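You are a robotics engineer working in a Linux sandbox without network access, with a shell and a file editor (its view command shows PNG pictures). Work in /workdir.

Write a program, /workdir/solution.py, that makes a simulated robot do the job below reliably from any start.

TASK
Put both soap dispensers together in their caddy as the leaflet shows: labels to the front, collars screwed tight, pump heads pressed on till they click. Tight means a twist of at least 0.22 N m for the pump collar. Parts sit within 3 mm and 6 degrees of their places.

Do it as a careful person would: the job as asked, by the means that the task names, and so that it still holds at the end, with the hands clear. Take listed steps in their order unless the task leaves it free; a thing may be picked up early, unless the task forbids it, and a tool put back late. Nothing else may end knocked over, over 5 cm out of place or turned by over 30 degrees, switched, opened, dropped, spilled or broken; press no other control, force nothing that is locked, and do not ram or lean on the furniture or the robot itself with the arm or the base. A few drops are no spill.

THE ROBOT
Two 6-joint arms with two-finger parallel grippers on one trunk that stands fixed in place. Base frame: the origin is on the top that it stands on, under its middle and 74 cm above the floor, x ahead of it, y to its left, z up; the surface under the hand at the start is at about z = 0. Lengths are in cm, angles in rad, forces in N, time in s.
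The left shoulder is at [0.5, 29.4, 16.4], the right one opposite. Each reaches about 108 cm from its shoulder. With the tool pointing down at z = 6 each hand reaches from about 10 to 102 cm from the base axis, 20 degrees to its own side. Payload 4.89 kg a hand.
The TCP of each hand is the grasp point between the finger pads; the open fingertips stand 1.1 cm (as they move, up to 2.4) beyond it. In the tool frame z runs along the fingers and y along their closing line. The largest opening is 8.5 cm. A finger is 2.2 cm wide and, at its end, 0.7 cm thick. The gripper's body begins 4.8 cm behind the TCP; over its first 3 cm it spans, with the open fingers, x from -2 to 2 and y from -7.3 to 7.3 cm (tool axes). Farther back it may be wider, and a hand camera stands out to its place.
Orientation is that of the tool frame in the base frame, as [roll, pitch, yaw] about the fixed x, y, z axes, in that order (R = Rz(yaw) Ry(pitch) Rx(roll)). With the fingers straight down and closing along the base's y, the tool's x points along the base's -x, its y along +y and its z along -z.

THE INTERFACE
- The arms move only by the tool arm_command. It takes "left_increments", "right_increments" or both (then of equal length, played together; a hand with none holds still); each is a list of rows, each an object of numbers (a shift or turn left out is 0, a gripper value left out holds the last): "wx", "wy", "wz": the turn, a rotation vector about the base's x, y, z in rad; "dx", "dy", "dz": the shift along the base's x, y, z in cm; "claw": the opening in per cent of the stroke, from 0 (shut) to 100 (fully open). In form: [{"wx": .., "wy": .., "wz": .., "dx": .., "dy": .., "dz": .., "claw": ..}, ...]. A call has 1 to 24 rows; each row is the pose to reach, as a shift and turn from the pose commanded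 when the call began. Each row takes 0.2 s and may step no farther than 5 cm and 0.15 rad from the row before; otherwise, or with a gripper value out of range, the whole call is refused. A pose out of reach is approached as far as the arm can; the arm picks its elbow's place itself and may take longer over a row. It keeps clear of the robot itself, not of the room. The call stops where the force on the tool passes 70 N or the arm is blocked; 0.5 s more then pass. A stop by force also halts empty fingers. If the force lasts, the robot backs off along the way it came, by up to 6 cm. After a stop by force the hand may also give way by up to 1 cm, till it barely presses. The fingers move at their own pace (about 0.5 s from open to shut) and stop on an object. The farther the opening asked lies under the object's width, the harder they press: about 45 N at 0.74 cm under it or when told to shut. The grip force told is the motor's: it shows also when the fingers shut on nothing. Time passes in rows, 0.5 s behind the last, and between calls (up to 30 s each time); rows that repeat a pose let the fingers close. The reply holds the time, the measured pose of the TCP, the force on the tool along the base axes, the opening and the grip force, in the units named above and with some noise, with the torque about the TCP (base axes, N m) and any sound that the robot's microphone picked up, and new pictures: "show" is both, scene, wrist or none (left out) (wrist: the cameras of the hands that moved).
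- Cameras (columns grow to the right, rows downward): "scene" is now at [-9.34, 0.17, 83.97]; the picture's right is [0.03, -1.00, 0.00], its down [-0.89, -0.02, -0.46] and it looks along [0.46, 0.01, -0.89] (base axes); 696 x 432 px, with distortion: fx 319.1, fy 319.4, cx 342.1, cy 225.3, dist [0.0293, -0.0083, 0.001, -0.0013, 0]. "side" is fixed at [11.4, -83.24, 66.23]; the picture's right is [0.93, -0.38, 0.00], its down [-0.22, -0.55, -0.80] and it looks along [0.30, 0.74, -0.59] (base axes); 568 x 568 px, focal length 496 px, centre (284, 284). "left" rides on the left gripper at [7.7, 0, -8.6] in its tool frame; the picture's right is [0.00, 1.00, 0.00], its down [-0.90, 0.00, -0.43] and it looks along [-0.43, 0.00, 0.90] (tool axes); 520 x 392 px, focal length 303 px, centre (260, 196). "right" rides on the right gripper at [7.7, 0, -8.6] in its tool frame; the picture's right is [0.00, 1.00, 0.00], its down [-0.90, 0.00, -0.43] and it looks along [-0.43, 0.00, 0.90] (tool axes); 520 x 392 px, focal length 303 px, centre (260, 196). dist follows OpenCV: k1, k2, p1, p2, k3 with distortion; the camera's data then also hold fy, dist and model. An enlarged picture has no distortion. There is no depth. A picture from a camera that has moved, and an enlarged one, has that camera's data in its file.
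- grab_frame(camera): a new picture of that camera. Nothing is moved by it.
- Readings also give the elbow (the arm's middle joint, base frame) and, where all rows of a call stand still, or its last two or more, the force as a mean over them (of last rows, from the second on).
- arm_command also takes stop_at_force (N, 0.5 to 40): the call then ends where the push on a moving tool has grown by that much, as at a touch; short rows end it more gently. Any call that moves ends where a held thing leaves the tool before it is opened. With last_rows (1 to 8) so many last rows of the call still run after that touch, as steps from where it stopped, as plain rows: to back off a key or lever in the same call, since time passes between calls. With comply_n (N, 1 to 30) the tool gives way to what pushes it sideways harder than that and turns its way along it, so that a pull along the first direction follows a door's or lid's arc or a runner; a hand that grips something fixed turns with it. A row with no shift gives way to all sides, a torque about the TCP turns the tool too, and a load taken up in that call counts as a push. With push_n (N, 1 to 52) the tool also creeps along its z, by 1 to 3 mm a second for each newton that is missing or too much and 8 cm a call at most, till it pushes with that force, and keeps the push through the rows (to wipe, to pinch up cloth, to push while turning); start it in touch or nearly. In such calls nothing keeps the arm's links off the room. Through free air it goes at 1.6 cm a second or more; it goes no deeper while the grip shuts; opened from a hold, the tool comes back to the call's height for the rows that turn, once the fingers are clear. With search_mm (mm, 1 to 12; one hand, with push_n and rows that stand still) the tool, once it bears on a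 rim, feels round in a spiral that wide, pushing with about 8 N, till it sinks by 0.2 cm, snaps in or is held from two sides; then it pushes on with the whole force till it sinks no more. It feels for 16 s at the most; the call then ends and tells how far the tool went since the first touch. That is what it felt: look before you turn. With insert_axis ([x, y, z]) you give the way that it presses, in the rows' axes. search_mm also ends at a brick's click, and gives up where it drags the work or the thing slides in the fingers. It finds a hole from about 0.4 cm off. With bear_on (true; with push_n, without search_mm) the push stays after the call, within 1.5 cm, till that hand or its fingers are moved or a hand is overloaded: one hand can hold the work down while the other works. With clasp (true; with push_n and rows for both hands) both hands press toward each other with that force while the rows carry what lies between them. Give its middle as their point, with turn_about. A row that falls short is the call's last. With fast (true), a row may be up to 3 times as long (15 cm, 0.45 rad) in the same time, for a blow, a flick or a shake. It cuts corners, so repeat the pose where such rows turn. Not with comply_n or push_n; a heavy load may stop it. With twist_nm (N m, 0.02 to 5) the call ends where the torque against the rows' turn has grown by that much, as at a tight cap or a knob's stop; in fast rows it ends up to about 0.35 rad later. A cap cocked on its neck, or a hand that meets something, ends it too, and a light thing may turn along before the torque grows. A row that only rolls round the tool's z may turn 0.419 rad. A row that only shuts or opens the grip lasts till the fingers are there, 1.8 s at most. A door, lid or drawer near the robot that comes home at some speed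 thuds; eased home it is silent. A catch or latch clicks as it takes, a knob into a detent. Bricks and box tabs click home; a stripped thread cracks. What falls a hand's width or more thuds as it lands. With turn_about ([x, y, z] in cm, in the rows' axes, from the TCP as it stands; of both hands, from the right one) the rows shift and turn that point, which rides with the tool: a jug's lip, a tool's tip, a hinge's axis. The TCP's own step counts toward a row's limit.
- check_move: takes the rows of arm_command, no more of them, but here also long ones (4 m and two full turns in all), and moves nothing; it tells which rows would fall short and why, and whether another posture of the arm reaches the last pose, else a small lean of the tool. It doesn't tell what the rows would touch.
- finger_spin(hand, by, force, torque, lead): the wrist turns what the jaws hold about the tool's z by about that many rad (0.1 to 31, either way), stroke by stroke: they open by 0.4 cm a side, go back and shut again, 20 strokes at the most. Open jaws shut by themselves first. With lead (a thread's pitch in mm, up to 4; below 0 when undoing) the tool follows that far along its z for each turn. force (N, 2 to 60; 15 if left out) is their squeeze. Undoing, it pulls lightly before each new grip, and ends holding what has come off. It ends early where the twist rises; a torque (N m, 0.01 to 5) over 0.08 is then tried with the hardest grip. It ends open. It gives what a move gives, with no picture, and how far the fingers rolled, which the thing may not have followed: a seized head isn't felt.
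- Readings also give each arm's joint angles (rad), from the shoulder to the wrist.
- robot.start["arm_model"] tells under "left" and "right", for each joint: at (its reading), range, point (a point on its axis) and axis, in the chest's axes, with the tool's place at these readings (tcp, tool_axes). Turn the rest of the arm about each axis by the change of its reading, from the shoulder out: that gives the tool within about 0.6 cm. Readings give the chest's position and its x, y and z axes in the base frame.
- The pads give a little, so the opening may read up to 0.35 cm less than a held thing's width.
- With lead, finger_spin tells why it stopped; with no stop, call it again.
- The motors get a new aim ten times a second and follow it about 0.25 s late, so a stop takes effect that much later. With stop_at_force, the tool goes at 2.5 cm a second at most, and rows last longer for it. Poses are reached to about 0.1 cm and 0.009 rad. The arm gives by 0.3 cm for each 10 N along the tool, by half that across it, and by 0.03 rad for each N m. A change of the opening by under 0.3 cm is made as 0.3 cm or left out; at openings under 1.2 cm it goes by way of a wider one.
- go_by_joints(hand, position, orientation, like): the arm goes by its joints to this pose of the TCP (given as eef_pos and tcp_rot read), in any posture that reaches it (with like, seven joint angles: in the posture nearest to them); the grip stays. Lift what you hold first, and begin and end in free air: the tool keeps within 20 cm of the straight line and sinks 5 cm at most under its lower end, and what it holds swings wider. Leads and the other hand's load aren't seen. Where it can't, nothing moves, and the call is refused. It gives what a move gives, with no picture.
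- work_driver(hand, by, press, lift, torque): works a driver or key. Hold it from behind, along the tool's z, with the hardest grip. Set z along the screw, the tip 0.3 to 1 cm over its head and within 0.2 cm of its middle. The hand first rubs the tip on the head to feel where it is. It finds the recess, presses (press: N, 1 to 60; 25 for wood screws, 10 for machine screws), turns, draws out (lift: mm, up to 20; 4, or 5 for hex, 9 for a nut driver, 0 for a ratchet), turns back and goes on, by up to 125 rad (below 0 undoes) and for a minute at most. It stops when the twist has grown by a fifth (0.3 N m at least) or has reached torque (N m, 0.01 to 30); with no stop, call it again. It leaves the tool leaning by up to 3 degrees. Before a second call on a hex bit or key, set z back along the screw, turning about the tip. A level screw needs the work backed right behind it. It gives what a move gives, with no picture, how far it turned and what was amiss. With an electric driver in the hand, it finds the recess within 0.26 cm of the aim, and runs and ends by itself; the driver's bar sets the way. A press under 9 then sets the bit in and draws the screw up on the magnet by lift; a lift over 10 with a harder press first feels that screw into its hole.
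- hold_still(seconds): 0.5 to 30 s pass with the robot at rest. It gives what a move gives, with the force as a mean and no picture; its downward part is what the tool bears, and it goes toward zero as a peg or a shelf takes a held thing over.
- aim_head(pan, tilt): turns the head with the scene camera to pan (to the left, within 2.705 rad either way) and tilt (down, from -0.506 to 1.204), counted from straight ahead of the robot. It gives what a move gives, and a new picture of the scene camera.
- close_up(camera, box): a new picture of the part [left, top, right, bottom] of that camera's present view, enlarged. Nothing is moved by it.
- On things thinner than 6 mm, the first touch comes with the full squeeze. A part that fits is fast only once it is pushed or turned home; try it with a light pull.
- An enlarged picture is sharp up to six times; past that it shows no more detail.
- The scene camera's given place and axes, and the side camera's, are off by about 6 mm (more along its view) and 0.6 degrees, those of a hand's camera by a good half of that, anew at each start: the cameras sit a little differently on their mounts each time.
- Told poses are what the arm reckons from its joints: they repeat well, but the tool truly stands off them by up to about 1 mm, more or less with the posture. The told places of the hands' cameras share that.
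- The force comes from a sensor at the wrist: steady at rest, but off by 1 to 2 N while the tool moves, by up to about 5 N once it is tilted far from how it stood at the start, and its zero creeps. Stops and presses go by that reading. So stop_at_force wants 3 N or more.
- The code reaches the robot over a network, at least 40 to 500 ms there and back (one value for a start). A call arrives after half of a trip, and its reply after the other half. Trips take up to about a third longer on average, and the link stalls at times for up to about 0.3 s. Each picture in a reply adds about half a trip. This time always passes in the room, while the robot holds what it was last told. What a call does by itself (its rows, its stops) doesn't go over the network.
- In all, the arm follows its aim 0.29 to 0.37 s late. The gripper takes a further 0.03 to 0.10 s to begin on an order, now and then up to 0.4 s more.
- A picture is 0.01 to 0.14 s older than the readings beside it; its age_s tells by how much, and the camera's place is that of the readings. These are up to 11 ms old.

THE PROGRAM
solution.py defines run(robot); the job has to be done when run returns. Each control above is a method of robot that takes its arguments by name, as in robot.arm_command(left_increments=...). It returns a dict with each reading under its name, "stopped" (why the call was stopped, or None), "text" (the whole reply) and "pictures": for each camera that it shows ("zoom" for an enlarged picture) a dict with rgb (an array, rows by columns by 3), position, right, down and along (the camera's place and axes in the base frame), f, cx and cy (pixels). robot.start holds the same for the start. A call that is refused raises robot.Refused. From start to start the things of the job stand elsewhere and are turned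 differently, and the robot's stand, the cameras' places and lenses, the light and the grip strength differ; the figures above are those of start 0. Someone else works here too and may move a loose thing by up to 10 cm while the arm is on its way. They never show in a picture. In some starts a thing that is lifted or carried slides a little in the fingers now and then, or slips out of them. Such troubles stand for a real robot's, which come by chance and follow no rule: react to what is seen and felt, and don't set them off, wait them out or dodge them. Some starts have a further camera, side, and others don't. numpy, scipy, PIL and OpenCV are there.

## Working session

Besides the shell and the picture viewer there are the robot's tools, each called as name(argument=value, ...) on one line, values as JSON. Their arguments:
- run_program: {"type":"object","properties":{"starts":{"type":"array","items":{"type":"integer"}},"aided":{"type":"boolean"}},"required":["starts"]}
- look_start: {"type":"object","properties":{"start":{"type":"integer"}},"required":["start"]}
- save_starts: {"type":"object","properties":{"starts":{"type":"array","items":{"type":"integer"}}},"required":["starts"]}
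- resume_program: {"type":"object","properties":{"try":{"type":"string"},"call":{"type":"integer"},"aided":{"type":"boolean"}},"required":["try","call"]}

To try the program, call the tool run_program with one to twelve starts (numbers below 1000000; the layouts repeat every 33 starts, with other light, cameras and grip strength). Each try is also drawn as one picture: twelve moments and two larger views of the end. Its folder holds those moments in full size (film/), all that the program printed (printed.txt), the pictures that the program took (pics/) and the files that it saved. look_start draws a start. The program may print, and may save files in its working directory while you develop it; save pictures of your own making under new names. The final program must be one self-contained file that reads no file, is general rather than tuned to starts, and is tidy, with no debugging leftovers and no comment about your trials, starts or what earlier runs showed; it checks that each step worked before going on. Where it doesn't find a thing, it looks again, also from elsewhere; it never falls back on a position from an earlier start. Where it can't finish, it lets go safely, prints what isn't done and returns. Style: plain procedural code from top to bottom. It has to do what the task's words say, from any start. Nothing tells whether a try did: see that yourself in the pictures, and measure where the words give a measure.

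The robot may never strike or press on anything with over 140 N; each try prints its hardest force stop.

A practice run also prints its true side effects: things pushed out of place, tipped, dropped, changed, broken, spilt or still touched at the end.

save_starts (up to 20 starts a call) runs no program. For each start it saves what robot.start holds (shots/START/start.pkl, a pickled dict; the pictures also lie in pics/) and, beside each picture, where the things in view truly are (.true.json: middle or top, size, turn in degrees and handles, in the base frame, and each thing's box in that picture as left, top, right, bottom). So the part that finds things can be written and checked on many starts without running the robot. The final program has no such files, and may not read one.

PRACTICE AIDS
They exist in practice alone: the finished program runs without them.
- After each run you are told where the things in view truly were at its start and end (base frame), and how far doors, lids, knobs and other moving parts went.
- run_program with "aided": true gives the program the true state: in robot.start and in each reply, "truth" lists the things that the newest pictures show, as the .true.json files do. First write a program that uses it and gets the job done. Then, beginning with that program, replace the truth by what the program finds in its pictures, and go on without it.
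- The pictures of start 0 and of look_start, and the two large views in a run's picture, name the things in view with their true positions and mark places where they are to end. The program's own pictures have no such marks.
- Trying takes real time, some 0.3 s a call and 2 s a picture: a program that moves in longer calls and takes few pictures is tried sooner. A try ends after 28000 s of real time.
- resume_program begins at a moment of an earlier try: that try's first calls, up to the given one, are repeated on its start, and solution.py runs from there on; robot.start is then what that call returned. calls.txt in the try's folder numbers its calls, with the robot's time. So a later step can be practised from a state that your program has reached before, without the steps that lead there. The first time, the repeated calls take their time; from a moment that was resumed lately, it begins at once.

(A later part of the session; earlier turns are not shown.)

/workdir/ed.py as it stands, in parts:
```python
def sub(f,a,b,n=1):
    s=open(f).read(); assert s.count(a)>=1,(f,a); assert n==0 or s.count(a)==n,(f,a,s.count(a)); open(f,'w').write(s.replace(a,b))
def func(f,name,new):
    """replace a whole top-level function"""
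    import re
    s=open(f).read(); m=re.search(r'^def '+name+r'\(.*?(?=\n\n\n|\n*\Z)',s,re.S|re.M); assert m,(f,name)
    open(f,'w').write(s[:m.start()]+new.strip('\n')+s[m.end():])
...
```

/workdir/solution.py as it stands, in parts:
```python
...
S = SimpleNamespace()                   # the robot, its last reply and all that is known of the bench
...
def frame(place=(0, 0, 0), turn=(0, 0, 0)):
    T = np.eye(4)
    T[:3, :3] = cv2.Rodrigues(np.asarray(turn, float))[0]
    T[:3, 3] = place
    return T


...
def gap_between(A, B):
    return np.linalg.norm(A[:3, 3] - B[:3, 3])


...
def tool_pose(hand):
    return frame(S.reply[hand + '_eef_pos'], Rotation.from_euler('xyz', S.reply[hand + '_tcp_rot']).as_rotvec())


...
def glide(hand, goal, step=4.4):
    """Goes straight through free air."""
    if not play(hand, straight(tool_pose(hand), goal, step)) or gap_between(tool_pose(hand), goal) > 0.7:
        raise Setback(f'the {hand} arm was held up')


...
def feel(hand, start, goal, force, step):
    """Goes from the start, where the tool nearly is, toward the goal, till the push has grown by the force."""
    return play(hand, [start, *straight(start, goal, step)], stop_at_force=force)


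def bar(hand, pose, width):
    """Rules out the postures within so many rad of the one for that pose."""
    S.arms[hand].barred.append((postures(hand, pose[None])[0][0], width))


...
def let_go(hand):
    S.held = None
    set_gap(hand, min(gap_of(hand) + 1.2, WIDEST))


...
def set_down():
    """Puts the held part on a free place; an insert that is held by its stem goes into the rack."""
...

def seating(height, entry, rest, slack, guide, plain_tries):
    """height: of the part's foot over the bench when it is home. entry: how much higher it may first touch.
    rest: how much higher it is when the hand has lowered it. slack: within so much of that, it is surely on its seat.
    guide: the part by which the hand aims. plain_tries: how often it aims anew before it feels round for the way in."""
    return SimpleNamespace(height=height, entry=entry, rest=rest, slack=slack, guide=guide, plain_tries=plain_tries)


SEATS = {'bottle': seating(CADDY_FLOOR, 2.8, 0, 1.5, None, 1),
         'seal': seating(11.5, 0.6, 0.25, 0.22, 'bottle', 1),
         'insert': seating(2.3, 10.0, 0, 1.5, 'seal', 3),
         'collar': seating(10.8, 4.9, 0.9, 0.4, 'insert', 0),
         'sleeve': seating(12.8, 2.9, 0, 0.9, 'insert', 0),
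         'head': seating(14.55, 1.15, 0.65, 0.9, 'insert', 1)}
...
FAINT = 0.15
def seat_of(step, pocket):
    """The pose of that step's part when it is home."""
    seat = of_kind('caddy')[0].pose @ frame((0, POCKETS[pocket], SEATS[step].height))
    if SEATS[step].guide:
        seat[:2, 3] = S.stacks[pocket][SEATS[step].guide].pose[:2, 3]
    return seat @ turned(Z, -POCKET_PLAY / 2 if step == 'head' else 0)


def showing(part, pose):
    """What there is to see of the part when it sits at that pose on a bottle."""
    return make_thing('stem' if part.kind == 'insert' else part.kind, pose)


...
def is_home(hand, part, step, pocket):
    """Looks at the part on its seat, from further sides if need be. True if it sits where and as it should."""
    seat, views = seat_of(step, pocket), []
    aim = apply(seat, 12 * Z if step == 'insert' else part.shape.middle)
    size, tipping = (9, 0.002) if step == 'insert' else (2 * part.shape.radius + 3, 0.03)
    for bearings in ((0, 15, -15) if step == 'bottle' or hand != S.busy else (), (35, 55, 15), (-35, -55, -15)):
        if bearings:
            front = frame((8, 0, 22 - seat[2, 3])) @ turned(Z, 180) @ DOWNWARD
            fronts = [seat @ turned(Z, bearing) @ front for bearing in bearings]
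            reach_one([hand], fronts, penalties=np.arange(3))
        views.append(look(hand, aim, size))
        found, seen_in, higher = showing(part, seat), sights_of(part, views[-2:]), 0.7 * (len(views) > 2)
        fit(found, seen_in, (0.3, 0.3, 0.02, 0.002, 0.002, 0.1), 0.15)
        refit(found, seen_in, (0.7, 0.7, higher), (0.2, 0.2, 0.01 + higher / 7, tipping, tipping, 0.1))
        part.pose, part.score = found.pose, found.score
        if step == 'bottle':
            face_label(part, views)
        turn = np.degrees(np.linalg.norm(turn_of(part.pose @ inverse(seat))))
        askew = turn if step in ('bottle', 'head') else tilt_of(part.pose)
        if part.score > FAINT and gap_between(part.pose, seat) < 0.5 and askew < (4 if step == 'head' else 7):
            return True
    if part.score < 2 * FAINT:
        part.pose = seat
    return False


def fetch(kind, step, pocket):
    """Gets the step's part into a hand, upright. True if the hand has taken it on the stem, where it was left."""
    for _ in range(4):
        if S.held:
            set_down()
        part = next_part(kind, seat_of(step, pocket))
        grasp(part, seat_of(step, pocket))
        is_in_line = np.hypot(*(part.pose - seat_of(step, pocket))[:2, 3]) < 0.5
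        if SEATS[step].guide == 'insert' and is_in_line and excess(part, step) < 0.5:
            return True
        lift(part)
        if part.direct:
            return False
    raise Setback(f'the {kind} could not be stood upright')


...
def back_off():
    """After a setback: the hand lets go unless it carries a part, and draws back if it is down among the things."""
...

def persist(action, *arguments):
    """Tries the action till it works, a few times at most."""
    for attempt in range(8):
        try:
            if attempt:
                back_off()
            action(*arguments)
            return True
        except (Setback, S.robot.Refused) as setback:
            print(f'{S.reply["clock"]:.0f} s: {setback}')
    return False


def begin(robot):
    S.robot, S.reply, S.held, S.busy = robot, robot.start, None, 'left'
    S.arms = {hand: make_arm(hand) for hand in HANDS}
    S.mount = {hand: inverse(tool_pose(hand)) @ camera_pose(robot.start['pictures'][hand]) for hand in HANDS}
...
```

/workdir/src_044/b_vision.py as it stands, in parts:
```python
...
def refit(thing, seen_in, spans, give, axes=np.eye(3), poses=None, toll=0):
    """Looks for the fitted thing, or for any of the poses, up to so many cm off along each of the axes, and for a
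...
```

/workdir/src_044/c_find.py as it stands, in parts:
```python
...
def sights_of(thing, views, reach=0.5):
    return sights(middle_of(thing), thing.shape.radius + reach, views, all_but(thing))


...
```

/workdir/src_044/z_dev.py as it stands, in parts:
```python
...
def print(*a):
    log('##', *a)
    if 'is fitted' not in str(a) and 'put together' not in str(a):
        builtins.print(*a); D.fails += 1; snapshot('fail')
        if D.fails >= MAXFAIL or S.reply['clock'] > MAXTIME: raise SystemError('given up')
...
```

```bash
cd /workdir && cat src/g_handle.py && sed -n 1,153p src/f_survey.py
```

```text
# ---------------------------------------------------------------- picking up and setting down

def holding(width, at, bite, squeeze, spins, lean=-1):
    """width: between the pads. at: the frame on the part at whose origin they pinch it.
    bite: how far the fingertips reach past that. squeeze: how far under the width they are told to close.
    spins: the angles about that frame's z at which it can be held.
    lean: how far the tool may lean from that axis when the part is put on its seat."""
    return SimpleNamespace(width=width, at=at, bite=bite, squeeze=squeeze, spins=spins, lean=lean,
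                           round=spins is ALL_ROUND)


ALL_ROUND, SQUARE, ANY_LEAN = range(0, 360, 15), range(0, 360, 90), range(-135, 136, 15)
HOLDS = {'amber bottle': holding(5.4, frame(7 * Z), 1.5, 1.0, SQUARE, 30),
         'green bottle': holding(5.4, frame(7 * Z), 1.5, 1.0, SQUARE, 30),
         'seal': holding(2.78, frame(0.71 * Z), 0.45, 0.55, ALL_ROUND, 15),
         'insert': holding(0.77, frame(11.8 * Z), 1.25, 0.77, ALL_ROUND, 75),
         'collar': holding(3.5, frame(Z), 0.7, 0.7, ALL_ROUND, 15),
         'sleeve': holding(1.5, frame(0.6 * Z), 0.35, 0.6, ALL_ROUND, 15),
         'head': holding(2.6, frame(1.6 * Z), 0.75, 1.0, (0, 180, 25, -25, 155, 205), 15)}
# Further holds, to turn a fallen part over or to get it into the open.
MAKESHIFTS = {**{kind: [holding(2.8, frame(10.8 * Z), 0.8, 0.8, ALL_ROUND)] for kind in POCKETS},
              'seal': [holding(2.1, frame(0.15 * Z), 0.35, 0.55, ALL_ROUND)],
              'insert': [holding(1.5, frame(8.2 * Z), 0.5, 0.7, ALL_ROUND),
                         holding(0.53, frame(5 * Z), 0.4, 0.53, ALL_ROUND)],
              'head': [holding(2.6, frame(1.6 * Z), 0.5, 1.0,
                               [side + spin for side in (90, 270) for spin in (-50, -40, -30, 30, 40, 50)]),
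                       holding(1.6, frame(0.5 * Z), 0.5, 0.7, ALL_ROUND),
                       holding(0.78, frame((2.9, 0, 1.65)), 0.5, 0.78, (0, 180))]}


def recognise(part, views):
    """Finds the part's pose in close views. If it isn't there, it is struck off.
    Of an insert that doesn't show in the rack, the fingers have to tell."""
    guess, is_sure, lowest = make_thing(part.kind, part.pose), part.score > SURE, lowest_of(part)
    settle(part, sights_of(part, views), 0.3)
    if part.score < 0.4 or tilt_of(part.pose) > 1:
        may_have_rolled = part.kind in POCKETS or part.hand
        reach, ground = 3.5 if may_have_rolled else 1.2, lowest if lowest > 5 else None
        rival = identify(part.kind, core_of(part), views, TILTS[part.kind], reach, all_but(part), ground)
        if rival.score > part.score + 0.05:
            part.pose, part.score = rival.pose, rival.score
    if len(views) > 1 and part.kind not in POCKETS:
        for view in reversed(views):            # views from different postures may disagree by a millimetre
            rival = make_thing(part.kind, part.pose)
            if part.score < LIKELY and settle(rival, sights_of(part, [view]), 0.15) > 0.33:
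                part.pose, part.score = rival.pose, rival.score
    is_racked = (part.kind == 'insert' and tilt_of(guess.pose) < 10
                 and any(gap_between(guess.pose, pose) < 0.7 for pose in rack_poses()))
    if part.score < LIKELY and is_racked and not part.tried:
        part.pose, part.score = guess.pose, LIKELY
    elif part.score < (LIKELY if len(views) > 1 else 0.1):
        S.things, S.outdated = all_but(part), S.outdated or is_sure
        S.refuted.append(guess)
        raise Setback(f'the {part.kind} is not where it was seen')


def face_label(bottle, views):
    """Turns the bottle's frame so that its front is the side likeliest to bear the label. True if that is certain."""
    signs = label_signs(bottle, views)
    bottle.pose = bottle.pose @ turned(Z, 90 * np.argmax(signs + (0.1, 0, 0, 0)))
    return signs.max() > 0.8 or np.sort(signs)[-2] < -0.8


def is_blocked(hand, poses, part):
    """For each tool pose, whether the arm itself or some thing stands between the hand's camera and the part."""
    lines = np.linspace(middle_of(part), (poses @ S.mount[hand])[:, :3, 3], 16, axis=1)[:, 1:]
    centres, radii, link = body_of(hand, poses, postures(hand, poses)[0], WIDEST)
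    from_arm = room_between(lines, 0.5, centres[:, link < 4], radii[link < 4])
    return np.minimum(from_arm, room_among(all_but(part), lines, 0)).min(1) < 0


def inspect(part):
    """Looks at the part from two sides for its pose, and at a bottle from a third if its label is still in doubt."""
    views, is_bottle = [], part.kind in POCKETS
    ways = [turned(Z, heading)[:3, :3] @ turned(Y, slope)[:3, 2] for heading in range(0, 360, 30) for slope in (25, 40)]
    for count in (1, 2, 3):
        middle, radius = middle_of(part), part.shape.radius
        sides = np.flatnonzero(np.abs(label_signs(part, S.views + views)) < 0.8) if is_bottle else []
        gains = [sum(way @ (part.pose @ turned(Z, 90 * side))[:3, 0] > 0.35 for side in sides)
                 + min([angle_between(way, eye_pose(view)[:3, 3] - middle) for view in views] + [45]) / 10
                 for way in ways]
        poses = np.array([camera_at('left', middle + (20 + 2 * radius) * way, middle, down)
                          for way in ways for down in (X, Y, -Y, -X)])
        penalties = [8 * is_blocked(hand, poses, part) - np.repeat(gains, 4) for hand in HANDS]
        hand, _ = reach_one(HANDS, poses, penalties)
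        views.append(look(hand, middle, 2.5 * radius + 5))
        if count > 1:
            recognise(part, views)
            if not is_bottle or face_label(part, views):
                break
    return views


def grips_on(part, hold, leans):
    """Tool poses that hold the part, each with its lean from the part's axis and how far off their best place the
    pads are."""
    pose, grips = part.pose @ hold.at, []
    if hold.round and 1 < tilt_of(pose) < 179:
        pose = pose @ turned(Z, np.degrees(np.arctan2(pose[2, 1], pose[2, 0])))
    for lean in leans:
        nominal = turned(Y, lean) @ DOWNWARD @ frame((hold.bite - fingertip(hold.width)) * Z)
        if part.kind in POCKETS:
            lowers, backs = ((0, 2.4, 4.8), (0, 1.2)) if abs(lean) > 60 else ([0], [0])
            shifts = [(frame(-lower * Z) @ nominal @ frame(-back * Z), lower / 3 + 2 * back)
                      for lower in lowers for back in backs]
        else:
            is_ring = part.kind in ('seal', 'sleeve')
            asides = (0, -0.45, 0.45, -0.88, 0.88) if lean else (0, -0.55, 0.55) if is_ring else [0]
            backs = np.arange(0, hold.bite - 0.15, 0.25) if lean else [0]
            shifts = [(nominal @ frame((aside, 0, -back)), np.hypot(aside, 1.5 * back))
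                      for aside in asides for back in backs]
        spins = np.array([pose @ turned(Z, spin) for spin in hold.spins])
        grips += [(tool, lean, off) for shifted, off in shifts for tool in spins @ shifted if tool[2, 2] < -0.35]
    return grips


def plan_grasps(part, seat, hold, leans):
    """Ways to take the part by that hold at those leans from its axis.
    Along its axis alone, they have to suit its seat too."""
    grips, others, plans = grips_on(part, hold, leans), all_but(part), []
    for play_room in () if not grips else (2.0, 1.0) if part.kind in POCKETS else (1.4, 0.7):
        gap, (tools, lean, off) = hold.width + play_room, map(np.array, zip(*grips))
        free = (tool_room(tools, gap, S.things) > SNUG) & (tool_room(tools, hold.width + 0.4, S.things) > SNUG)
        tools, lean, off = tools[free], lean[free], off[free]
        if not free.any():
            continue
        hovers = tools @ frame(-(9 if part.kind in POCKETS else 6) * Z)
        crowded = (2 * (1.2 - tool_room(frame(Z) @ tools, gap, others)).clip(0)
                   + 6 * (0.3 - tool_room(tools, gap, others)).clip(0))
        slope = np.degrees(np.arccos(-tools[:, 2, 2].clip(-1, 1)))
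        hidden = 3 * (lean > 0) * (part.kind == 'insert')       # it would point away from the camera
        cost = crowded + hidden + 2 * off - play_room + (slope / 30) ** 2 + (lean / 30) ** 2
        detour = 7 - 1.5 * tool_room(inverse(part.pose) @ tools, gap, []).clip(-3, 0)
        for tried in part.tried:
            cost += 3 * (np.abs(tools[:, :3, 1] @ tried[:3, 1]) > 0.9)
        for hand in HANDS:
            strain = (effort(hand, tools, gap, others) + effort(hand, hovers, gap, S.things)) / 2
            total = cost + strain + 0.5 * (hand != S.busy)
            onward = np.where(np.abs(lean) <= hold.lean, 0, np.inf)
            if not hold.round:
                seated = seat @ inverse(part.pose) @ tools
                onward += effort(hand, seated, hold.width + 1.5, all_but(part, *of_kind('caddy'))) / 2
            total += np.minimum(onward, detour) if len(leans) > 1 else onward
            plans += [SimpleNamespace(cost=total[i], hand=hand, tool=tools[i], hover=hovers[i], gap=gap, hold=hold,
                                      direct=np.isfinite(onward[i]),
                                      at_hand=is_near(tool_pose(hand), hovers[i], 3, 0.4))
                      for i in np.flatnonzero(np.isfinite(total))]
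    return plans


def hover_over(part, seat, choices, loyalty):
    """Takes a hand over the part for the best grip that it can get to. Choices of hold and leans that give none are
    struck off. loyalty: how much worse a grip may be over which a hand stands already."""
    while choices:
        tried = []
        for plan in sorted(plan_grasps(part, seat, *choices[0]), key=lambda plan: plan.cost - loyalty * plan.at_hand):
            is_new = not any(plan.hand == other.hand and is_near(plan.tool, other.tool, 9, 0.4) for other in tried)
            if is_new and len(tried) < 20:
                if travel(plan.hand, plan.hover, plan.gap, [plan.tool]):
                    return plan
                tried.append(plan)
        choices.pop(0)
    part.tried.append(np.eye(4))
    raise Setback(f'the {part.kind} cannot be reached')


def take_hold(hand, part, hold):
    """Closes the fingers on the part and checks that they have it."""
    set_gap(hand, hold.width - hold.squeeze)
    if abs(gap_of(hand) - hold.width + 0.1) > 0.3:
        raise Setback(f'the fingers missed the {part.kind}')
    part.hand, part.gap, part.grip = hand, gap_of(hand), inverse(tool_pose(hand)) @ part.pose
    S.held = part


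def grasp(part, seat):
    """Looks closely and takes hold of the part; it is held direct if that grip will do for putting it on its seat."""
    views = inspect(part) if part.kind in POCKETS or tilt_of(part.pose) > 1 or part.tried else []
    holds = [HOLDS[part.kind], *MAKESHIFTS.get(part.kind, [])]
    choices = [(holds[0], [0])] + [(hold, ANY_LEAN) for hold in holds]
    for count in range(4):
        plan = hover_over(part, seat, choices, 1.5 * count ** 2)
        is_hidden = is_blocked(plan.hand, plan.hover[None], part)[0]
        if (count and plan.at_hand) or (is_hidden and views):
            break
        if is_hidden:
            views = inspect(part)
            continue
        views.append(look(plan.hand, middle_of(part), 2 * part.shape.radius + 3.5))
        if score_of(part, sights_of(part, views[-1:])) < 0.12:
            views = views[-1:]
        recognise(part, views)
        if part.score < LIKELY:
            views = inspect(part)
        elif part.kind in POCKETS:
            face_label(part, views)
    else:
        raise Setback(f'the pose of the {part.kind} stays unclear')
    part.tried.append(plan.tool)
    feel(plan.hand, plan.hover, plan.tool, 8, 0.5)
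    if gap_between(tool_pose(plan.hand), plan.tool) > 0.25:
        raise Setback(f'the fingers met something on their way to the {part.kind}')
    take_hold(plan.hand, part, plan.hold)
    part.tried, part.direct, S.fruitless = [], plan.direct, False


def lift(part):
    """Lifts the part off its peg or out of its rack, then draws back the way that the hand came."""
    upright = tilt_of(part.pose) < 10
    rise(part.hand, 13 if upright and part.kind == 'insert' else 3.2 if upright and part.kind in POCKETS else 1)
    glide(part.hand, tool_pose(part.hand) @ frame(-4 * Z), 2.5)


def check_grip():
    """Looks at the held part: it may have slid or turned between the pads, and a seal's thin flange may sit cocked."""
    part, hand = S.held, S.held.hand
    view = look(hand, middle_of(part), 2 * part.shape.radius + 3)
    tool, slide = view.fingers.pose, min(1.5, part.shape.radius)
    shift = (0.02 if part.kind in POCKETS else 0.08, 0.05, 0.05)
    cock, spin = 0.05 if part.kind == 'seal' else 0.002, 0.03 if part.kind == 'head' else 0.001
    part.pose = tool @ part.grip
    seen_in, axes = sights_of(part, [view], slide), tool[:3, :3]
    swung = [tool @ turned(Y, angle) @ part.grip for angle in spread(20, 10 / part.shape.radius)]
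    fit(part, seen_in, (*shift, 0.001, 0.004, spin), 0.1, axes)
    if part.kind == 'seal':
        refit(part, seen_in, (0, 0, 0), (*shift, cock, cock, spin), axes)
    refit(part, seen_in, (0, 0.13, slide), (*shift[:2], 0.15, 0.001, 0.004, spin), axes, [part.pose])
    if part.kind == 'head':
        refit(part, seen_in, (0, 0, 0), (*shift, 0.001, 0.004, spin), axes, toll=0.25)
    refit(part, seen_in, (0, 0, 0), (*shift, 0.001, 0.012, spin), axes, swung, toll=0.12)
    loosely = (0.5, 0.05, 0.5, cock, 0.1, spin)
    refit(part, seen_in, (slide / 2, 0, slide), loosely, axes, swung, toll=0.2)
    if part.kind in POCKETS and part.score < LIKELY:
        refit(part, seen_in, (slide, 0, slide), loosely, axes, [frame(-2.5 * Z) @ pose for pose in swung])
    part.grip = inverse(tool) @ part.pose
    part.pose = tool_pose(hand) @ part.grip


def let_go(hand):
    S.held = None
    set_gap(hand, min(gap_of(hand) + 1.2, WIDEST))


def free_spots(count):
    """Open places on the bare bench top, handy to both arms and to the caddy."""
    spots = grid(np.arange(18, 50, 3), np.arange(-30, 46, 3), [0.5])
    room = room_among(all_but(S.held), spots, 0, 8.0)
    from_bases = np.min([np.hypot(*(spots - arm.points[0]).T[:2]) for arm in S.arms.values()], axis=0)
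    cost = np.hypot(*(spots - middle_of(of_kind('caddy')[0])).T[:2]) / 10 - room + (36 - from_bases).clip(0)
    best = [i for i in np.argsort(cost) if room[i] > 0.6 * S.held.shape.radius + 1.5]
    return spots[best[:count]] - 0.5 * Z


def bench_places(part):
    """Tool poses that put the held part on the bench top, as near to upright as the hand can turn it, and their costs.
    A bottle that wouldn't stand is laid flat, so that it can be taken from the side of its neck."""
    hand, axis, others = part.hand, part.grip[:3, 2], all_but(part)
    upright = np.degrees(np.arctan2(axis[0], -axis[2]))
    tilts = {max(0, abs(upright) - lean) for lean in (90, 75, 60, 45)}
    if part.kind in (*POCKETS, 'insert'):
        tilts = {90 if tilt > 10 or part.kind == 'insert' else tilt for tilt in tilts}
    places = list(itertools.product(enumerate(free_spots(14)), range(0, 360, 30)))
    goals, costs = [], []
    for tilt in tilts:
        leaning = turned(Y, upright - np.copysign(tilt, upright)) @ DOWNWARD @ part.grip
        poses = [resting(part.shape, turned(Z, heading) @ leaning, spot, 0) for (_, spot), heading in places]
        poses = np.array(poses) @ inverse(part.grip)
        short = max(0, 0.2 - tool_room(poses[:1], part.gap, [])[0])
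        poses = frame((short + 0.3) * Z) @ poses
        cost = tilt / 5 + 20 * short + np.array([rank / 4 for (rank, _), _ in places])
        cost += (effort(hand, poses, WIDEST, others) + effort(hand, poses @ frame(-6 * Z), WIDEST, others)) / 2
        if tilt == 90:
            regrips = poses @ turned(Y, np.copysign(40, upright) - upright) @ frame(-4 * Z)
            efforts = [effort(hand, regrips @ turned(Z, spin), WIDEST, others) for spin in (0, 180)]
            cost += np.min(efforts, axis=0).clip(0, 30)
        goals, costs = [*goals, *poses], [*costs, *cost]
    return np.array(goals), np.array(costs)


def rack_places(insert):
    """Tool poses that hang the held insert into the rack's hole farthest from the other insert, and their costs."""
    others = [other for other in of_kind('insert') if other is not insert]
    hole = max(rack_poses(), key=lambda pose: sum(gap_between(pose, other.pose) for other in others))
    goals = np.array([hole @ turned(Z, spin) @ inverse(insert.grip) for spin in ALL_ROUND])
    return goals, effort(insert.hand, goals, WIDEST, all_but(insert, *of_kind('pump board')))


def set_down():
    """Puts the held part on a free place; an insert that is held by its stem goes into the rack."""
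    part, hand = S.held, S.held.hand
    check_grip()
    is_for_rack = part.kind == 'insert' and part.direct
    (goals, costs), height = (rack_places(part), 12.5) if is_for_rack else (bench_places(part), 3)
    goal = goals[reach_one([hand], frame(height * Z) @ goals, penalties=costs, beyond=goals)[1]]
    feel(hand, frame(height * Z) @ goal, frame(-0.4 * Z) @ goal, 4, 0.25)
    let_go(hand)
    glide(hand, tool_pose(hand) @ frame(-6 * Z), 2.5)


# ---------------------------------------------------------------- surveying the bench

# Pairs of the camera's place and the point that it looks at.
LOOKOUTS = {'left': [((38, 4), (36, 6)), ((31, 15), (25, 30)), ((45, 24), (34, 44)), ((46, 29), (48, 48)),
                     ((47, 30), (56, 29))],
            'right': [((42, -44), (42, -44)), ((42, -27), (39, -27)), ((46, -20), (56, -20)), ((32, -12), (32, -12))]}
FURTHER_LOOKOUTS = {'left': [((48, 44), (60, 44)), ((42, 46), (42, 48)), ((36, 52), (20, 58)), ((26, 8), (14, 14))],
                    'right': [((26, -14), (14, -16)), ((20, -6), (42, -6)), ((22, -24), (42, -26)),
                              ((47, -36), (58, -36))]}
NEAREST_BOARD = (31, -30, 0)            # the walls are reckoned from the pump board; from here till it is found
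STOCK = {'green bottle': 1, 'amber bottle': 1, 'insert': 2, 'head': 2, 'collar': 2, 'seal': 2, 'sleeve': 2}


def is_fitted(thing):
    return any(thing is part for part in fitted_parts())


def loose(*kinds):
    return [thing for thing in of_kind(*kinds) if not is_fitted(thing) and thing is not S.held]


def overview(hand):
    """Wide views of the hand's side of the bench. Further searches take more of them, each time from other places."""
    views = []
    offset = 4 * min(S.searches, 1) * np.array([np.cos(2.4 * S.searches), np.sin(2.4 * S.searches)])
    for eye, target in LOOKOUTS[hand] + (FURTHER_LOOKOUTS[hand] if S.searches else []):
        pose = camera_at(hand, (*(eye + offset), 46), (*target, 0), X)
        if np.isfinite(effort(hand, pose, WIDEST, all_but(S.held))[0]) and travel(hand, pose):
            views.append(look(hand))
    return views


def fitted_parts():
    return [part for stack in S.stacks.values() for part in stack.values()]


def move_caddy(pose):
    """What is fitted in the caddy moves with it."""
    caddy = of_kind('caddy')[0]
    for part in fitted_parts():
        part.pose = pose @ inverse(caddy.pose) @ part.pose
    caddy.pose = pose


def lenience():
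    """Glare may keep a match weak from every side, so each failed survey in a row lets a weaker one do."""
    return 0.85 ** min(S.failed_surveys, 4)


def place_fixture(kind, views):
    """Finds a piece of furniture, or finds it again. True if it shows."""
    known = next(iter(of_kind(kind)), None)
    others, found = all_but(known, *of_kind('unknown')), []
    if known:
        found.append(make_thing(kind, known.pose))
        seen_in = sights(middle_of(known), known.shape.radius + 1.5, views, others)
        fit(found[0], seen_in, LEVEL, 0.2)
        refit(found[0], seen_in, (1.5, 1.5, 0), LEVEL)
    if not known or found[0].score < 0.25:
        found.append(find_fixture(kind, views, [thing for thing in others if not is_fitted(thing)]))
    best = max(found, key=lambda thing: thing.score)
    shows = best.score > 0.2 * lenience()
    if not known and (shows or kind == 'basket'):
        S.things.append(best)
    elif shows:
        if kind == 'caddy':
            move_caddy(best.pose)
        known.pose = best.pose
    return shows


def calibrate(hand):
    """Measures the hand camera's place on the caddy, seen from above at several wrist angles."""
    for caddy in of_kind('caddy'):
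        above, views = frame(caddy.pose[:3, 3]), []
        aside = -9 if hand == 'right' or above[1, 3] > 6 else 9
        for y, z, yaw in ((0, 32, 0), (aside, 26, 0), (0, 22, 0), (0, 22, 90), (0, 22, -90)):
            if travel(hand, above @ frame((0, y, z)) @ turned(Z, yaw) @ DOWNWARD):
                views.append(look(hand, middle_of(caddy), 20))
        others = all_but(caddy, *of_kind('unknown'))
        scores = fit_mount(hand, caddy, sights(middle_of(caddy), 11, views, others)) if len(views) > 3 else [0]
        if min(scores) > max(0.25, 0.7 * max(scores)) * lenience():
            S.calibrated.add(hand)
        else:
            S.correction[hand] = np.eye(4)


def admit(part):
    """Takes a find for true. If all of its kind are known or another part lies there, it is kept as a spare."""
    is_vacant = room_among(of_kind(*STOCK), core_of(part)[None], 0)[0] > 0.2
    is_wanted = is_vacant and len(of_kind(part.kind)) < STOCK[part.kind]
    (S.things if is_wanted else S.spares).append(part)


def find_stock(views):
    """Finds the parts that aren't known. Doubtful finds come last, lest they hide others.
    A find counts less where one has proved false."""
    doubtful = []
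    for kind, total in STOCK.items():
        count = total - len(of_kind(kind))
        found = [part for part in find_parts(kind, views, count) if part.score >= TRACE] if count else []
        for part in found:
            part.score -= 0.05 * sum(old.kind == kind and gap_between(old.pose, part.pose) < 2 for old in S.refuted)
        for part in sorted(found, key=lambda part: -part.score)[:count + 2]:
            if part.score > SURE:
                admit(part)
            else:
                doubtful.append(part)
    for part in sorted(doubtful, key=lambda part: -part.score):
        admit(part)


def survey():
    """Looks over the whole bench and finds the furniture and the loose parts anew."""
    S.things = all_but(*[part for part in loose(*STOCK) if not is_aloft(part.shape, part.pose)], *of_kind('unknown'))
    if not of_kind('leaflet') or (len(of_kind(*POCKETS)) < 2 and not S.fruitless):
        S.things.append(make_thing('unknown', np.eye(4)))
    S.views, views = [], overview('right')
    if not of_kind('pump board') and place_fixture('pump board', views):
        of_kind('walls')[0].pose = frame(of_kind('pump board')[0].pose[:3, 3])
    views += overview('left')
    for hand in HANDS:
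        if hand not in S.calibrated and place_fixture('caddy', views):
            calibrate(hand)
    for kind in FIXTURES:
        place_fixture(kind, views)
    S.searches += 1
    if not views or len(S.calibrated) < 2 or not of_kind('leaflet') or not of_kind('pump board'):
        S.fruitless, S.failed_surveys = True, S.failed_surveys + 1
        raise Setback('the caddy, the pump board or the leaflet was not seen')
    S.things, S.spares, S.views, S.outdated, S.failed_surveys = all_but(*of_kind('unknown')), [], views, False, 0
    find_stock(views)
    for view in views:
        view.maps.clear()


def next_part(kind, near):
    """The loose part of that kind to go for: one that lies at the given place, or else the one that was seen best.
    A doubtful one will do only after a further search."""
    for _ in range(4):
        spares = [thing for thing in S.spares if thing.kind == kind]
        if spares and not loose(kind):
            S.things.append(spares[0])
            S.spares = [thing for thing in S.spares if thing is not spares[0]]
        best = max(loose(kind), default=None,
                   key=lambda part: part.score - 0.2 * len(part.tried) + (gap_between(part.pose, near) < 4))
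        if best and not S.outdated and (best.score > LIKELY or S.searches > 1):
            return best
        survey()
        S.fruitless = True
    raise Setback(f'no {kind} was found')
```

```bash
cd /workdir && cat t_579.py fb.py && sed -n 135,233p src/b_vision.py && cat src/e_moves.py; ls runs 2>/dev/null | tail -5; nproc
```

```text
from fb import *
P=setup('044_start579',[('caddy',(33.7,-0.4),-74),('pump board',(36,-25),-90),('leaflet',(58.9,-0.4),-87),('bottle board',(35,24),-90),('basket',(37,-55.5),-90)])
caddy=of_kind('caddy')[0]; print(caddy.pose[:3,3],yaw_of(caddy.pose))
ims=[]; views=[]
seat=caddy.pose@frame((0,-4.6,10.8)); print('seat',seat[:3,3])
for c in (346,349,352):
    views.append(pv(P[c],'left',4.7))
    found=make_thing('collar',seat); seen_in=sights_of(found,views[-2:]); higher=0.7*(len(views)>2)
    fit(found, seen_in, (0.3, 0.3, 0.02, 0.002, 0.002, 0.1), 0.15); s1=found.score
    refit(found, seen_in, (0.7, 0.7, higher), (0.2, 0.2, 0.01 + higher / 7, 0.03, 0.03, 0.1))
    print(c,round(s1,2),round(found.score,2),found.pose[:3,3],round(tilt_of(found.pose),1),round(gap_between(found.pose,seat),2)); ims.append(draw(views[-1],[found],1))
vs=views+[pv(P[c],'left',8.5) for c in (357,360)]
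t=identify('collar',seat[:3,3]+Z,vs,(0,),1.2,S.things,10.8); print('free',t.score,t.pose[:3,3],tilt_of(t.pose),t.pose[:3,2])
t=make_thing('collar',t.pose); fit(t,sights_of(t,vs),FREE,0.3); print('free',t.score,t.pose[:3,3],tilt_of(t.pose),t.pose[:3,2])
b=make_thing('amber bottle',t.pose@frame(-10*Z)); b.pose[:3,:3]=caddy.pose[:3,:3]; fit(b,sights_of(b,vs),FREE,0.3); print('bottle',b.score,b.pose[:3,3],tilt_of(b.pose),yaw_of(b.pose))
fit(caddy,sights_of(caddy,vs[3:]),LEVEL,0.3); print(caddy.score,caddy.pose[:3,3],yaw_of(caddy.pose))
ims+=[draw(v,[t,b,caddy],1) for v in vs[2:]]
show(ims,3,520,392)
"""views of a final-build run"""
import sys,json; sys.path.insert(0,'/workdir')
import dev
from dev import *
def pics(run):
    calls=[l.split() for l in open(f'/workdir/runs/{run}/calls.txt')]
    pc=[int(c[0]) for c in calls if c[-1] in('close_up','grab_frame')]
    fs=[f for f in sorted(glob.glob(f'/workdir/runs/{run}/pics/*.png'),key=lambda f:int(f.split('/')[-1].split('_')[0])) if not f.split('/')[-1].startswith('000')]
    return dict(zip(pc,fs))
def pv(f,hand,gap=8.5):
    p=json.load(open(f[:-4]+'.json')); p['rgb']=cv2.imread(f)[:,:,::-1].copy()
    v=make_view(hand,p,gap); v.rgb=p['rgb']; v.name=os.path.basename(f)[:-4]; return v
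def setup(run,fix):
    reset(); S.refuted=[]; S.spares=[]; S.stacks={k:{} for k in POCKETS}; S.held=None; S.failed_surveys=0; S.searches=1
    S.things=[make_thing('arm base',frame((6,y,0))) for y in (42,-42)]+[make_thing('mast',np.eye(4))]
    for k,p,yaw in fix: S.things.append(make_thing(k,frame((*p,0))@turned(Z,yaw-90)))
    S.things.append(make_thing('walls',frame(of_kind('pump board')[0].pose[:3,3])))
    caddy=of_kind('caddy')[0]; P=pics(run); z=[f for f in P.values() if 'zoom' in f]
    for hand,fs in (('left',z[:5]),('right',z[5:10])):
        print(np.round(fit_mount(hand,caddy,sights(middle_of(caddy),11,[pv(f,hand) for f in fs],all_but(caddy))),2))
    return P
    return scores.max(), frame(shifts[shift]) @ poses[which]


def score_of(thing, seen_in):
    return rate(thing.shape, thing.pose, np.zeros((1, 3)), seen_in, 0.03, strict=True)[0]


def outlines(thing, seen_in):
    edges = [(view, outline(thing.shape, thing.pose, eye_pose(view)[:3, 3], screens, 130, faint=True))
             for view, screens in seen_in]
    return [(view, edge) for view, edge in edges if len(edge.point) > 3]


def measure(thing, view, edge, reach):
    """For each edge point: the point, the gradient of its pixel offset by its place, the offset to the nearest edge
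    in the picture, and a weight."""
    pose = eye_pose(view)
    to_eye = inverse(pose) @ thing.pose
    local, along = apply(to_eye, edge.point), edge.tangent @ to_eye[:3, :3].T
    depth = np.maximum(local[:, 2:], 1)
    rays, scale = local[:, :2] / depth, view.f / depth
    pixels, along = rays * view.f + view.centre, (along[:, :2] - rays * along[:, 2:]) * scale
    span = edge.length * np.hypot(*along.T) * in_picture(view, pixels)
    along = unit(along)
    normals = along[:, ::-1] * (1, -1)
    sigma = max(1.2, reach * scale.mean())
    steps = spread(2.5 * sigma + 1.5, 1)
    line = (pixels[:, None] + steps[:, None] * normals[:, None]).astype('f4')
    edges = sum(sample(view.edges, line + (k * along[:, None]).astype('f4')) for k in (-1.5, 0, 1.5)) / 3
    strength = np.sqrt(np.maximum(across(edges, normals[:, None]), 0))
    before, at, after = strength[:, :-2], strength[:, 1:-1], strength[:, 2:]
    merit = ((at >= before) & (at > after)) * saturated(at ** 2) * np.exp(-0.5 * (steps[1:-1] / sigma) ** 2)
    best = np.arange(len(local)), merit.argmax(1)
    before, at, after = before[best], at[best], after[best]
    between = ((after - before) / (2 * np.maximum(2 * at - before - after, 1e-9))).clip(-1, 1)
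    offsets = steps[1:-1][best[1]] + between * (steps[1] - steps[0])
    slopes = (np.c_[normals, -(normals * rays).sum(1)] * scale) @ pose[:3, :3].T
    return apply(thing.pose, edge.point), slopes, offsets, merit[best] * span / (span.sum() / 40 + 6) / sigma ** 2


def fit(thing, seen_in, give, reach, axes=np.eye(3)):
    """Moves the thing onto its edges. give: how far it may shift (cm) and turn (rad) along each of the axes."""
    prior, moved = np.diag(1 / np.square(give)), np.zeros(6)
    for steps in ((1, 0.7, 0.5), (0.35, 0.25, 0.15), (0.08, 0, 0)):
        edges = outlines(thing, seen_in)
        for step in steps:
            pivot = middle_of(thing)
            normal, pull = prior.copy(), -prior @ moved
            for view, edge in edges:
                points, slopes, offsets, weights = measure(thing, view, edge, step * reach)
                J = np.hstack([slopes @ axes, np.cross(points - pivot, slopes) @ axes])
                normal += J.T * weights @ J
                pull += J.T * weights @ offsets
            change = np.linalg.solve(normal, pull)
            moved += change
            thing.pose = nudged(thing.pose, axes @ change[:3], axes @ change[3:], pivot)
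    thing.score = score_of(thing, seen_in)
    return thing.score


def refit(thing, seen_in, spans, give, axes=np.eye(3), poses=None, toll=0):
    """Looks for the fitted thing, or for any of the poses, up to so many cm off along each of the axes, and for a
    head's nozzle to either side. Moves the thing if it shows clearly better there, and by the toll more for each cm."""
    step = min(0.25, 0.12 * thing.shape.radius)
    poses = poses or [thing.pose @ turned(Z, spin) for spin in (spread(24, 3) if thing.kind == 'head' else [0])]
    shifts = grid(*[spread(span, step) for span in spans]) @ axes.T
    rival = make_thing(thing.kind, likeliest(thing.shape, poses, shifts, seen_in, 0.5 * step)[1])
    fit(rival, seen_in, give, step, axes)
    if rival.score > thing.score + 0.06 + toll * np.linalg.norm(middle_of(rival) - middle_of(thing)):
        thing.pose, thing.score = rival.pose, rival.score
    return thing.score


def fit_mount(hand, caddy, seen_in):
    """Finds how the camera sits on the hand, together with the caddy's place, from views at several wrist angles."""
    caddy.score = 0
    refit(caddy, seen_in[:1], (2, 2, 0), (1, 1, 0.003, 0.0005, 0.0005, 0.1))
    shifts = grid(spread(1.6, 0.2), spread(1.6, 0.2), [0])
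    offsets = shifts @ eye_pose(seen_in[0][0])[:3, :3]
    best = np.argmax(sum(rate(caddy.shape, caddy.pose, shifts - offsets @ eye_pose(sight[0])[:3, :3].T, [sight], 0.15)
                         for sight in seen_in))
    caddy.pose, S.correction[hand] = frame(shifts[best]) @ caddy.pose, S.correction[hand] @ frame(offsets[best])
    prior = np.diag(1 / np.square([1, 1, 0.02, 0.001, 0.001, 0.1] + [0.4, 0.4, 0.6] + [0.005] * 3))
    moved = np.zeros(12)
    for step in np.r_[0.3 * 0.75 ** np.arange(9), 0, 0, 0]:
        pivot = middle_of(caddy)
        normal, pull = prior.copy(), -prior @ moved
        for view, edge in outlines(caddy, seen_in):
            points, slopes, offsets, weights = measure(caddy, view, edge, step)
            R, eye = eye_pose(view)[:3, :3], eye_pose(view)[:3, 3]
            J = np.hstack([slopes, np.cross(points - pivot, slopes), -slopes @ R, -np.cross(points - eye, slopes) @ R])
            normal += J.T * weights @ J
            pull += J.T * weights @ offsets
        change = np.linalg.solve(normal, pull)
        moved += change
        caddy.pose = nudged(caddy.pose, change[:3], change[3:6], pivot)
        S.correction[hand] = S.correction[hand] @ frame(change[6:9], change[9:])
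    return [score_of(caddy, [sight]) for sight in seen_in]



# ---------------------------------------------------------------- moving and looking

WIDEST = 8.5
GIVE = 0.03                             # of the arm along the tool, in cm for each newton


class Setback(Exception):
    """A step didn't work."""


def note(reply):
    """Takes in the robot's reply, and notices when the held part is gone."""
    S.reply = reply
    part = S.held
    if part:
        part.clicked |= 'heard: snap' in reply['text']
        part.pose = tool_pose(part.hand) @ part.grip
        if gap_of(part.hand) < part.gap - 0.25 or reply[part.hand + '_grip_force'] < 2:
            S.held, S.things, S.outdated = None, all_but(part), True
            raise Setback(f'the {part.kind} slipped out of the fingers')


def rows_to(hand, poses, gap):
    """The rows that lead from the present pose through the poses, as an argument for the robot."""
    now, turn, rows = tool_pose(hand), np.zeros(3), []
    for pose in poses:
        short = turn_of(pose @ inverse(now))
        turn = min((short, short - 2 * np.pi * unit(short)), key=lambda way: np.linalg.norm(way - turn))
        rows.append(dict(zip(('dx', 'dy', 'dz', 'wx', 'wy', 'wz'), np.r_[(pose - now)[:3, 3], turn].tolist())))
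    if gap is not None:
        rows[0]['claw'] = gap / WIDEST * 100
    return {hand + '_increments': rows}


def play(hand, poses, gap=None, **options):
    """Leads the tool through the poses. False if it was stopped."""
    for first in range(0, len(poses), 20):
        if not is_near(tool_pose(hand), poses[first], 4.95, 0.149):
            return False
        note(S.robot.arm_command(**rows_to(hand, poses[first:first + 20], gap), **options))
        if S.reply['stopped']:
            return False
    return True


def set_gap(hand, gap):
    play(hand, [tool_pose(hand)], max(gap, 0))


def glide(hand, goal, step=4.4):
    """Goes straight through free air."""
    if not play(hand, straight(tool_pose(hand), goal, step)) or gap_between(tool_pose(hand), goal) > 0.7:
        raise Setback(f'the {hand} arm was held up')


def rise(hand, height):
    glide(hand, frame(height * Z) @ tool_pose(hand), 2.5)


def feel(hand, start, goal, force, step):
    """Goes from the start, where the tool nearly is, toward the goal, till the push has grown by the force."""
    return play(hand, [start, *straight(start, goal, step)], stop_at_force=force)


def bar(hand, pose, width):
    """Rules out the postures within so many rad of the one for that pose."""
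    S.arms[hand].barred.append((postures(hand, pose[None])[0][0], width))


def follow(hand, goal, gap, beyond=()):
    """Takes the tool to the goal and the empty fingers to the gap.
    False if there is no clear way there and on to the poses beyond."""
    poses, claw = route(hand, goal, gap, tool_pose(other_hand(hand))), None if is_holding(hand) else gap
    if poses is None:
        return False
    S.verdict = S.robot.check_move(**rows_to(hand, [*poses[::-(len(poses) // 21 + 1)][::-1], *beyond], claw))['text']
    if 'fall short' in S.verdict:
        return False
    if not play(hand, poses, claw) or gap_between(tool_pose(hand), goal) > 1:
        bar(hand, goal, 0.3 if S.reply['stopped'] else 0.1)
        raise Setback(f'the {hand} arm was held up on its way')
    return True


def parkings(hand):
    """Poses that keep the hand out of the way: aside, or high up with the shoulder turned back.
    The one that it has comes first."""
    side, base = 1 if hand == 'left' else -1, frame((*S.arms[hand].points[0, :2], 0))
    poses = [frame((x, side * y, z)) @ DOWNWARD for x, y, z in ((40, 46, 42), (41, 28, 54))]
    poses += [base @ turned(Z, -side * bearing) @ frame((42, -13 * side, 94)) @ turned(Y, 95)
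              for bearing in (30, 50, 68)]
    return sorted(poses, key=lambda pose: gap_between(tool_pose(hand), pose) > 1.5)


def park(hand, poses):
    return any(gap_between(tool_pose(hand), pose) < 1.5 or follow(hand, pose, WIDEST) for pose in poses)


def travel(hand, goal, gap=WIDEST, beyond=()):
    """Takes the tool to the goal, with the other hand parked where it leaves room, or failing that left where it is.
    False if there is no clear way."""
    other, last, S.verdict = other_hand(hand), np.array([goal, *beyond][-1:]), ''
    joints = postures(hand, last)[0]
    for pose in (*parkings(other), tool_pose(other)):
        leaves_room = room_at(hand, last, joints, gap, [], pose).min() > 0 and route(hand, goal, gap, pose)
        if leaves_room and park(other, [pose]):
            if follow(hand, goal, gap, beyond):
                S.busy = hand
                return True
            if 'fall short' in S.verdict and 'the other arm' not in S.verdict:
                break
    if 'fall short' in S.verdict:
        bar(hand, last[0], 0.1)
    return False


def reach_one(hands, poses, penalties=0, beyond=None):
    """Takes one of the hands to the handiest of the poses, and gives that hand and the pose's index.
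    beyond: for each pose, one that the tool is to go on to."""
    costs = np.array([effort(hand, poses, WIDEST, all_but(S.held)) + 0.5 * (hand != S.busy) for hand in hands])
    costs = costs + penalties
    for which, index in zip(*np.unravel_index(np.argsort(costs, None)[:12], costs.shape)):
        onward = [] if beyond is None else [beyond[index]]
        if np.isfinite(costs[which, index]) and travel(hands[which], poses[index], beyond=onward):
            return hands[which], index
    raise Setback('no clear way was found')


def camera_at(hand, eye, target, down):
    """The tool pose that has the camera at the eye, looking at the target with the picture's down toward that side."""
    along = unit(np.subtract(target, eye))
    right = unit(np.cross(down, along))
    return frame_from_axes(eye, [right, np.cross(along, right), along]) @ inverse(S.mount[hand])


def look(hand, point=None, size=None):
    """A view from the hand's camera: all of it, or so many cm round the point, enlarged."""
    if point is None:
        return make_view(hand, S.robot.grab_frame(camera=hand)['pictures'][hand], gap_of(hand))
    lens = S.robot.start['pictures'][hand]
    whole = np.array(lens['rgb'].shape[1::-1])
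    local = apply(inverse(tool_pose(hand) @ S.mount[hand] @ S.correction[hand]), point)
    half = whole / 2 * np.clip(size * lens['f'] / local[2] / whole[1], 0.2, 1)
    centre = (local[:2] / local[2] * lens['f'] + (lens['cx'], lens['cy'])).clip(half, whole - half)
    box = [int(round(bound)) for bound in (*(centre - half), *(centre + half))]
    return make_view(hand, S.robot.close_up(camera=hand, box=box)['pictures']['zoom'], gap_of(hand))
044_start578
044_start579
044_start580
044_start581
044_start582
2
```

```bash
cd /workdir && grep -c "held up" runs/0{38,42,44}_*/printed.txt | grep -v ":0"; cp -r src src_044_bak 2>/dev/null; cat > p45.py <<'EOF'
from ed import *
sub(H,'''def seating(height, entry, rest, slack, guide, plain_tries):
''','''def seating(height, entry, rest, slack, guide, plain_tries, leeway=0.5):
''')
sub(H,'''how often it aims anew before it feels round for the way in."""
    return SimpleNamespace(height=height, entry=entry, rest=rest, slack=slack, guide=guide, plain_tries=plain_tries)
''','''how often it aims anew before it feels round for the way in.
    leeway: how far aside it may show and yet be on its seat; screwing a collar tight may shift the whole caddy."""
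    return SimpleNamespace(height=height, entry=entry, rest=rest, slack=slack, guide=guide, plain_tries=plain_tries,
                           leeway=leeway)
''')
sub(H,"seating(10.8, 4.9, 0.9, 0.4, 'insert', 0),","seating(10.8, 4.9, 0.9, 0.4, 'insert', 0, leeway=1.5),")
sub(H,'''    seat, views = seat_of(step, pocket), []
    aim = apply''','''    seat, leeway, views = seat_of(step, pocket), SEATS[step].leeway, []
    aim = apply''')
sub(H,'''        found, seen_in, higher = showing(part, seat), sights_of(part, views[-2:]), 0.7 * (len(views) > 2)
''','''        found, seen_in = showing(part, seat), sights_of(part, views[-2:], leeway)
        aside, higher = leeway + 0.2 if len(views) > 1 else 0.7, 0.7 * (len(views) > 2)
''')
sub(H,"refit(found, seen_in, (0.7, 0.7, higher), (0.2,","refit(found, seen_in, (aside, aside, higher), (0.2,")
sub(H,'''        if part.score > FAINT and gap_between(part.pose, seat) < 0.5 and askew < (4 if step == 'head' else 7):
''','''        is_in_place = np.linalg.norm((part.pose - seat)[:3, 3] / (leeway, leeway, 0.5)) < 1
        if part.score > FAINT and is_in_place and askew < (4 if step == 'head' else 7):
''')
sub(H,"[:2, 3]) < 0.5\n        if SEATS[step].guide == 'insert'","[:2, 3]) < SEATS[step].leeway\n        if SEATS[step].guide == 'insert'")
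sub(H,'''        if S.held:
            set_down()
        part = next_part''','''        set_down()
        part = next_part''')
sub(G,'''    """Puts the held part on a free place; an insert that is held by its stem goes into the rack."""
''','''    """Puts the held part, if any, on a free place; an insert that is held by its stem goes into the rack."""
    if not S.held:
        return
''')
s=open(G).read().rstrip('\n')+'''


def lower_here():
    """Lowers the held part, if any, straight down till it bears on something, and lets go."""
    if not S.held:
        return
    hand, start = S.held.hand, tool_pose(S.held.hand)
    feel(hand, start, frame((1.5 - start[2, 3]) * Z) @ start, 4, 0.5)
    let_go(hand)
    glide(hand, tool_pose(hand) @ frame(-6 * Z), 2.5)
'''
open(G,'w').write(s)
sub(Ee,'''        bar(hand, goal, 0.3 if S.reply['stopped'] else 0.1)
''','''        S.knocks += bool(S.reply['stopped'])
        bar(hand, goal, 0.3 if S.reply['stopped'] else 0.1)
''')
func(H,'persist','''
def persist(action, *arguments):
    """Tries the action till it works: a few times at most, and no more if it keeps running the arm into something."""
    S.knocks = 0
    for attempt in range(8):
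        try:
            if attempt:
                back_off()
            action(*arguments)
            return True
        except (Setback, S.robot.Refused) as setback:
            print(f'{S.reply["clock"]:.0f} s: {setback}')
        if S.knocks > 2:
            break
    return False
''')
sub(H,'''    if S.held:
        persist(set_down)
''','''    if not persist(set_down):
        persist(lower_here)
''')
EOF
python p45.py && ./mk.sh final && diff final_044.py solution.py; awk 'length>120' solution.py; sed -n 20,28p src/c_find.py; sed -n 78,92p src/b_vision.py; python -m pyflakes solution.py 2>&1 | head
```

```text
runs/044_start579/printed.txt:14
1921 solution.py
1089a1090
>         S.knocks += bool(S.reply['stopped'])
1600c1601,1603
<     """Puts the held part on a free place; an insert that is held by its stem goes into the rack."""
---
>     """Puts the held part, if any, on a free place; an insert that is held by its stem goes into the rack."""
>     if not S.held:
>         return
1610a1614,1623
> def lower_here():
>     """Lowers the held part, if any, straight down till it bears on something, and lets go."""
>     if not S.held:
>         return
>     hand, start = S.held.hand, tool_pose(S.held.hand)
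>     feel(hand, start, frame((1.5 - start[2, 3]) * Z) @ start, 4, 0.5)
>     let_go(hand)
>     glide(hand, tool_pose(hand) @ frame(-6 * Z), 2.5)
> 
> 
1613c1626
< def seating(height, entry, rest, slack, guide, plain_tries):
---
> def seating(height, entry, rest, slack, guide, plain_tries, leeway=0.5):
1616,1617c1629,1632
<     guide: the part by which the hand aims. plain_tries: how often it aims anew before it feels round for the way in."""
<     return SimpleNamespace(height=height, entry=entry, rest=rest, slack=slack, guide=guide, plain_tries=plain_tries)
---
>     guide: the part by which the hand aims. plain_tries: how often it aims anew before it feels round for the way in.
>     leeway: how far aside it may show and yet be on its seat; screwing a collar tight may shift the whole caddy."""
>     return SimpleNamespace(height=height, entry=entry, rest=rest, slack=slack, guide=guide, plain_tries=plain_tries,
>                            leeway=leeway)
1623c1638
<          'collar': seating(10.8, 4.9, 0.9, 0.4, 'insert', 0),
---
>          'collar': seating(10.8, 4.9, 0.9, 0.4, 'insert', 0, leeway=1.5),
1783c1798
<     seat, views = seat_of(step, pocket), []
---
>     seat, leeway, views = seat_of(step, pocket), SEATS[step].leeway, []
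1792c1807,1808
<         found, seen_in, higher = showing(part, seat), sights_of(part, views[-2:]), 0.7 * (len(views) > 2)
---
>         found, seen_in = showing(part, seat), sights_of(part, views[-2:], leeway)
>         aside, higher = leeway + 0.2 if len(views) > 1 else 0.7, 0.7 * (len(views) > 2)
1794c1810
<         refit(found, seen_in, (0.7, 0.7, higher), (0.2, 0.2, 0.01 + higher / 7, tipping, tipping, 0.1))
---
>         refit(found, seen_in, (aside, aside, higher), (0.2, 0.2, 0.01 + higher / 7, tipping, tipping, 0.1))
1800c1816,1817
<         if part.score > FAINT and gap_between(part.pose, seat) < 0.5 and askew < (4 if step == 'head' else 7):
---
>         is_in_place = np.linalg.norm((part.pose - seat)[:3, 3] / (leeway, leeway, 0.5)) < 1
>         if part.score > FAINT and is_in_place and askew < (4 if step == 'head' else 7):
1810,1811c1827
<         if S.held:
<             set_down()
---
>         set_down()
1814c1830
<         is_in_line = np.hypot(*(part.pose - seat_of(step, pocket))[:2, 3]) < 0.5
---
>         is_in_line = np.hypot(*(part.pose - seat_of(step, pocket))[:2, 3]) < SEATS[step].leeway
1864c1880,1881
<     """Tries the action till it works, a few times at most."""
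---
>     """Tries the action till it works: a few times at most, and no more if it keeps running the arm into something."""
>     S.knocks = 0
1872a1890,1891
>         if S.knocks > 2:
>             break
1897,1898c1916,1917
<     if S.held:
<         persist(set_down)
---
>     if not persist(set_down):
>         persist(lower_here)

def all_but(*things):
    return [other for other in S.things if not any(other is thing for thing in things)]


def sights_of(thing, views, reach=0.5):
    return sights(middle_of(thing), thing.shape.radius + reach, views, all_but(thing))




# ---------------------------------------------------------------- matching shapes to pictures

def sights(middle, radius, views, others):
    """The views that take in a ball at that place, each with the solids that may hide some of it."""
    found, solids = [], planes_in(others)
    for view in views:
        if in_picture(view, project(view, middle), -radius * pixels_per_cm(view, middle)):
            around = solids + planes_in([view.fingers])
            near = screened(middle[None], eye_pose(view)[:3, 3], around, radius)[0]
            found.append((view, list(itertools.compress(around, near))))
    return found


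python3.13: No module named pyflakes
```

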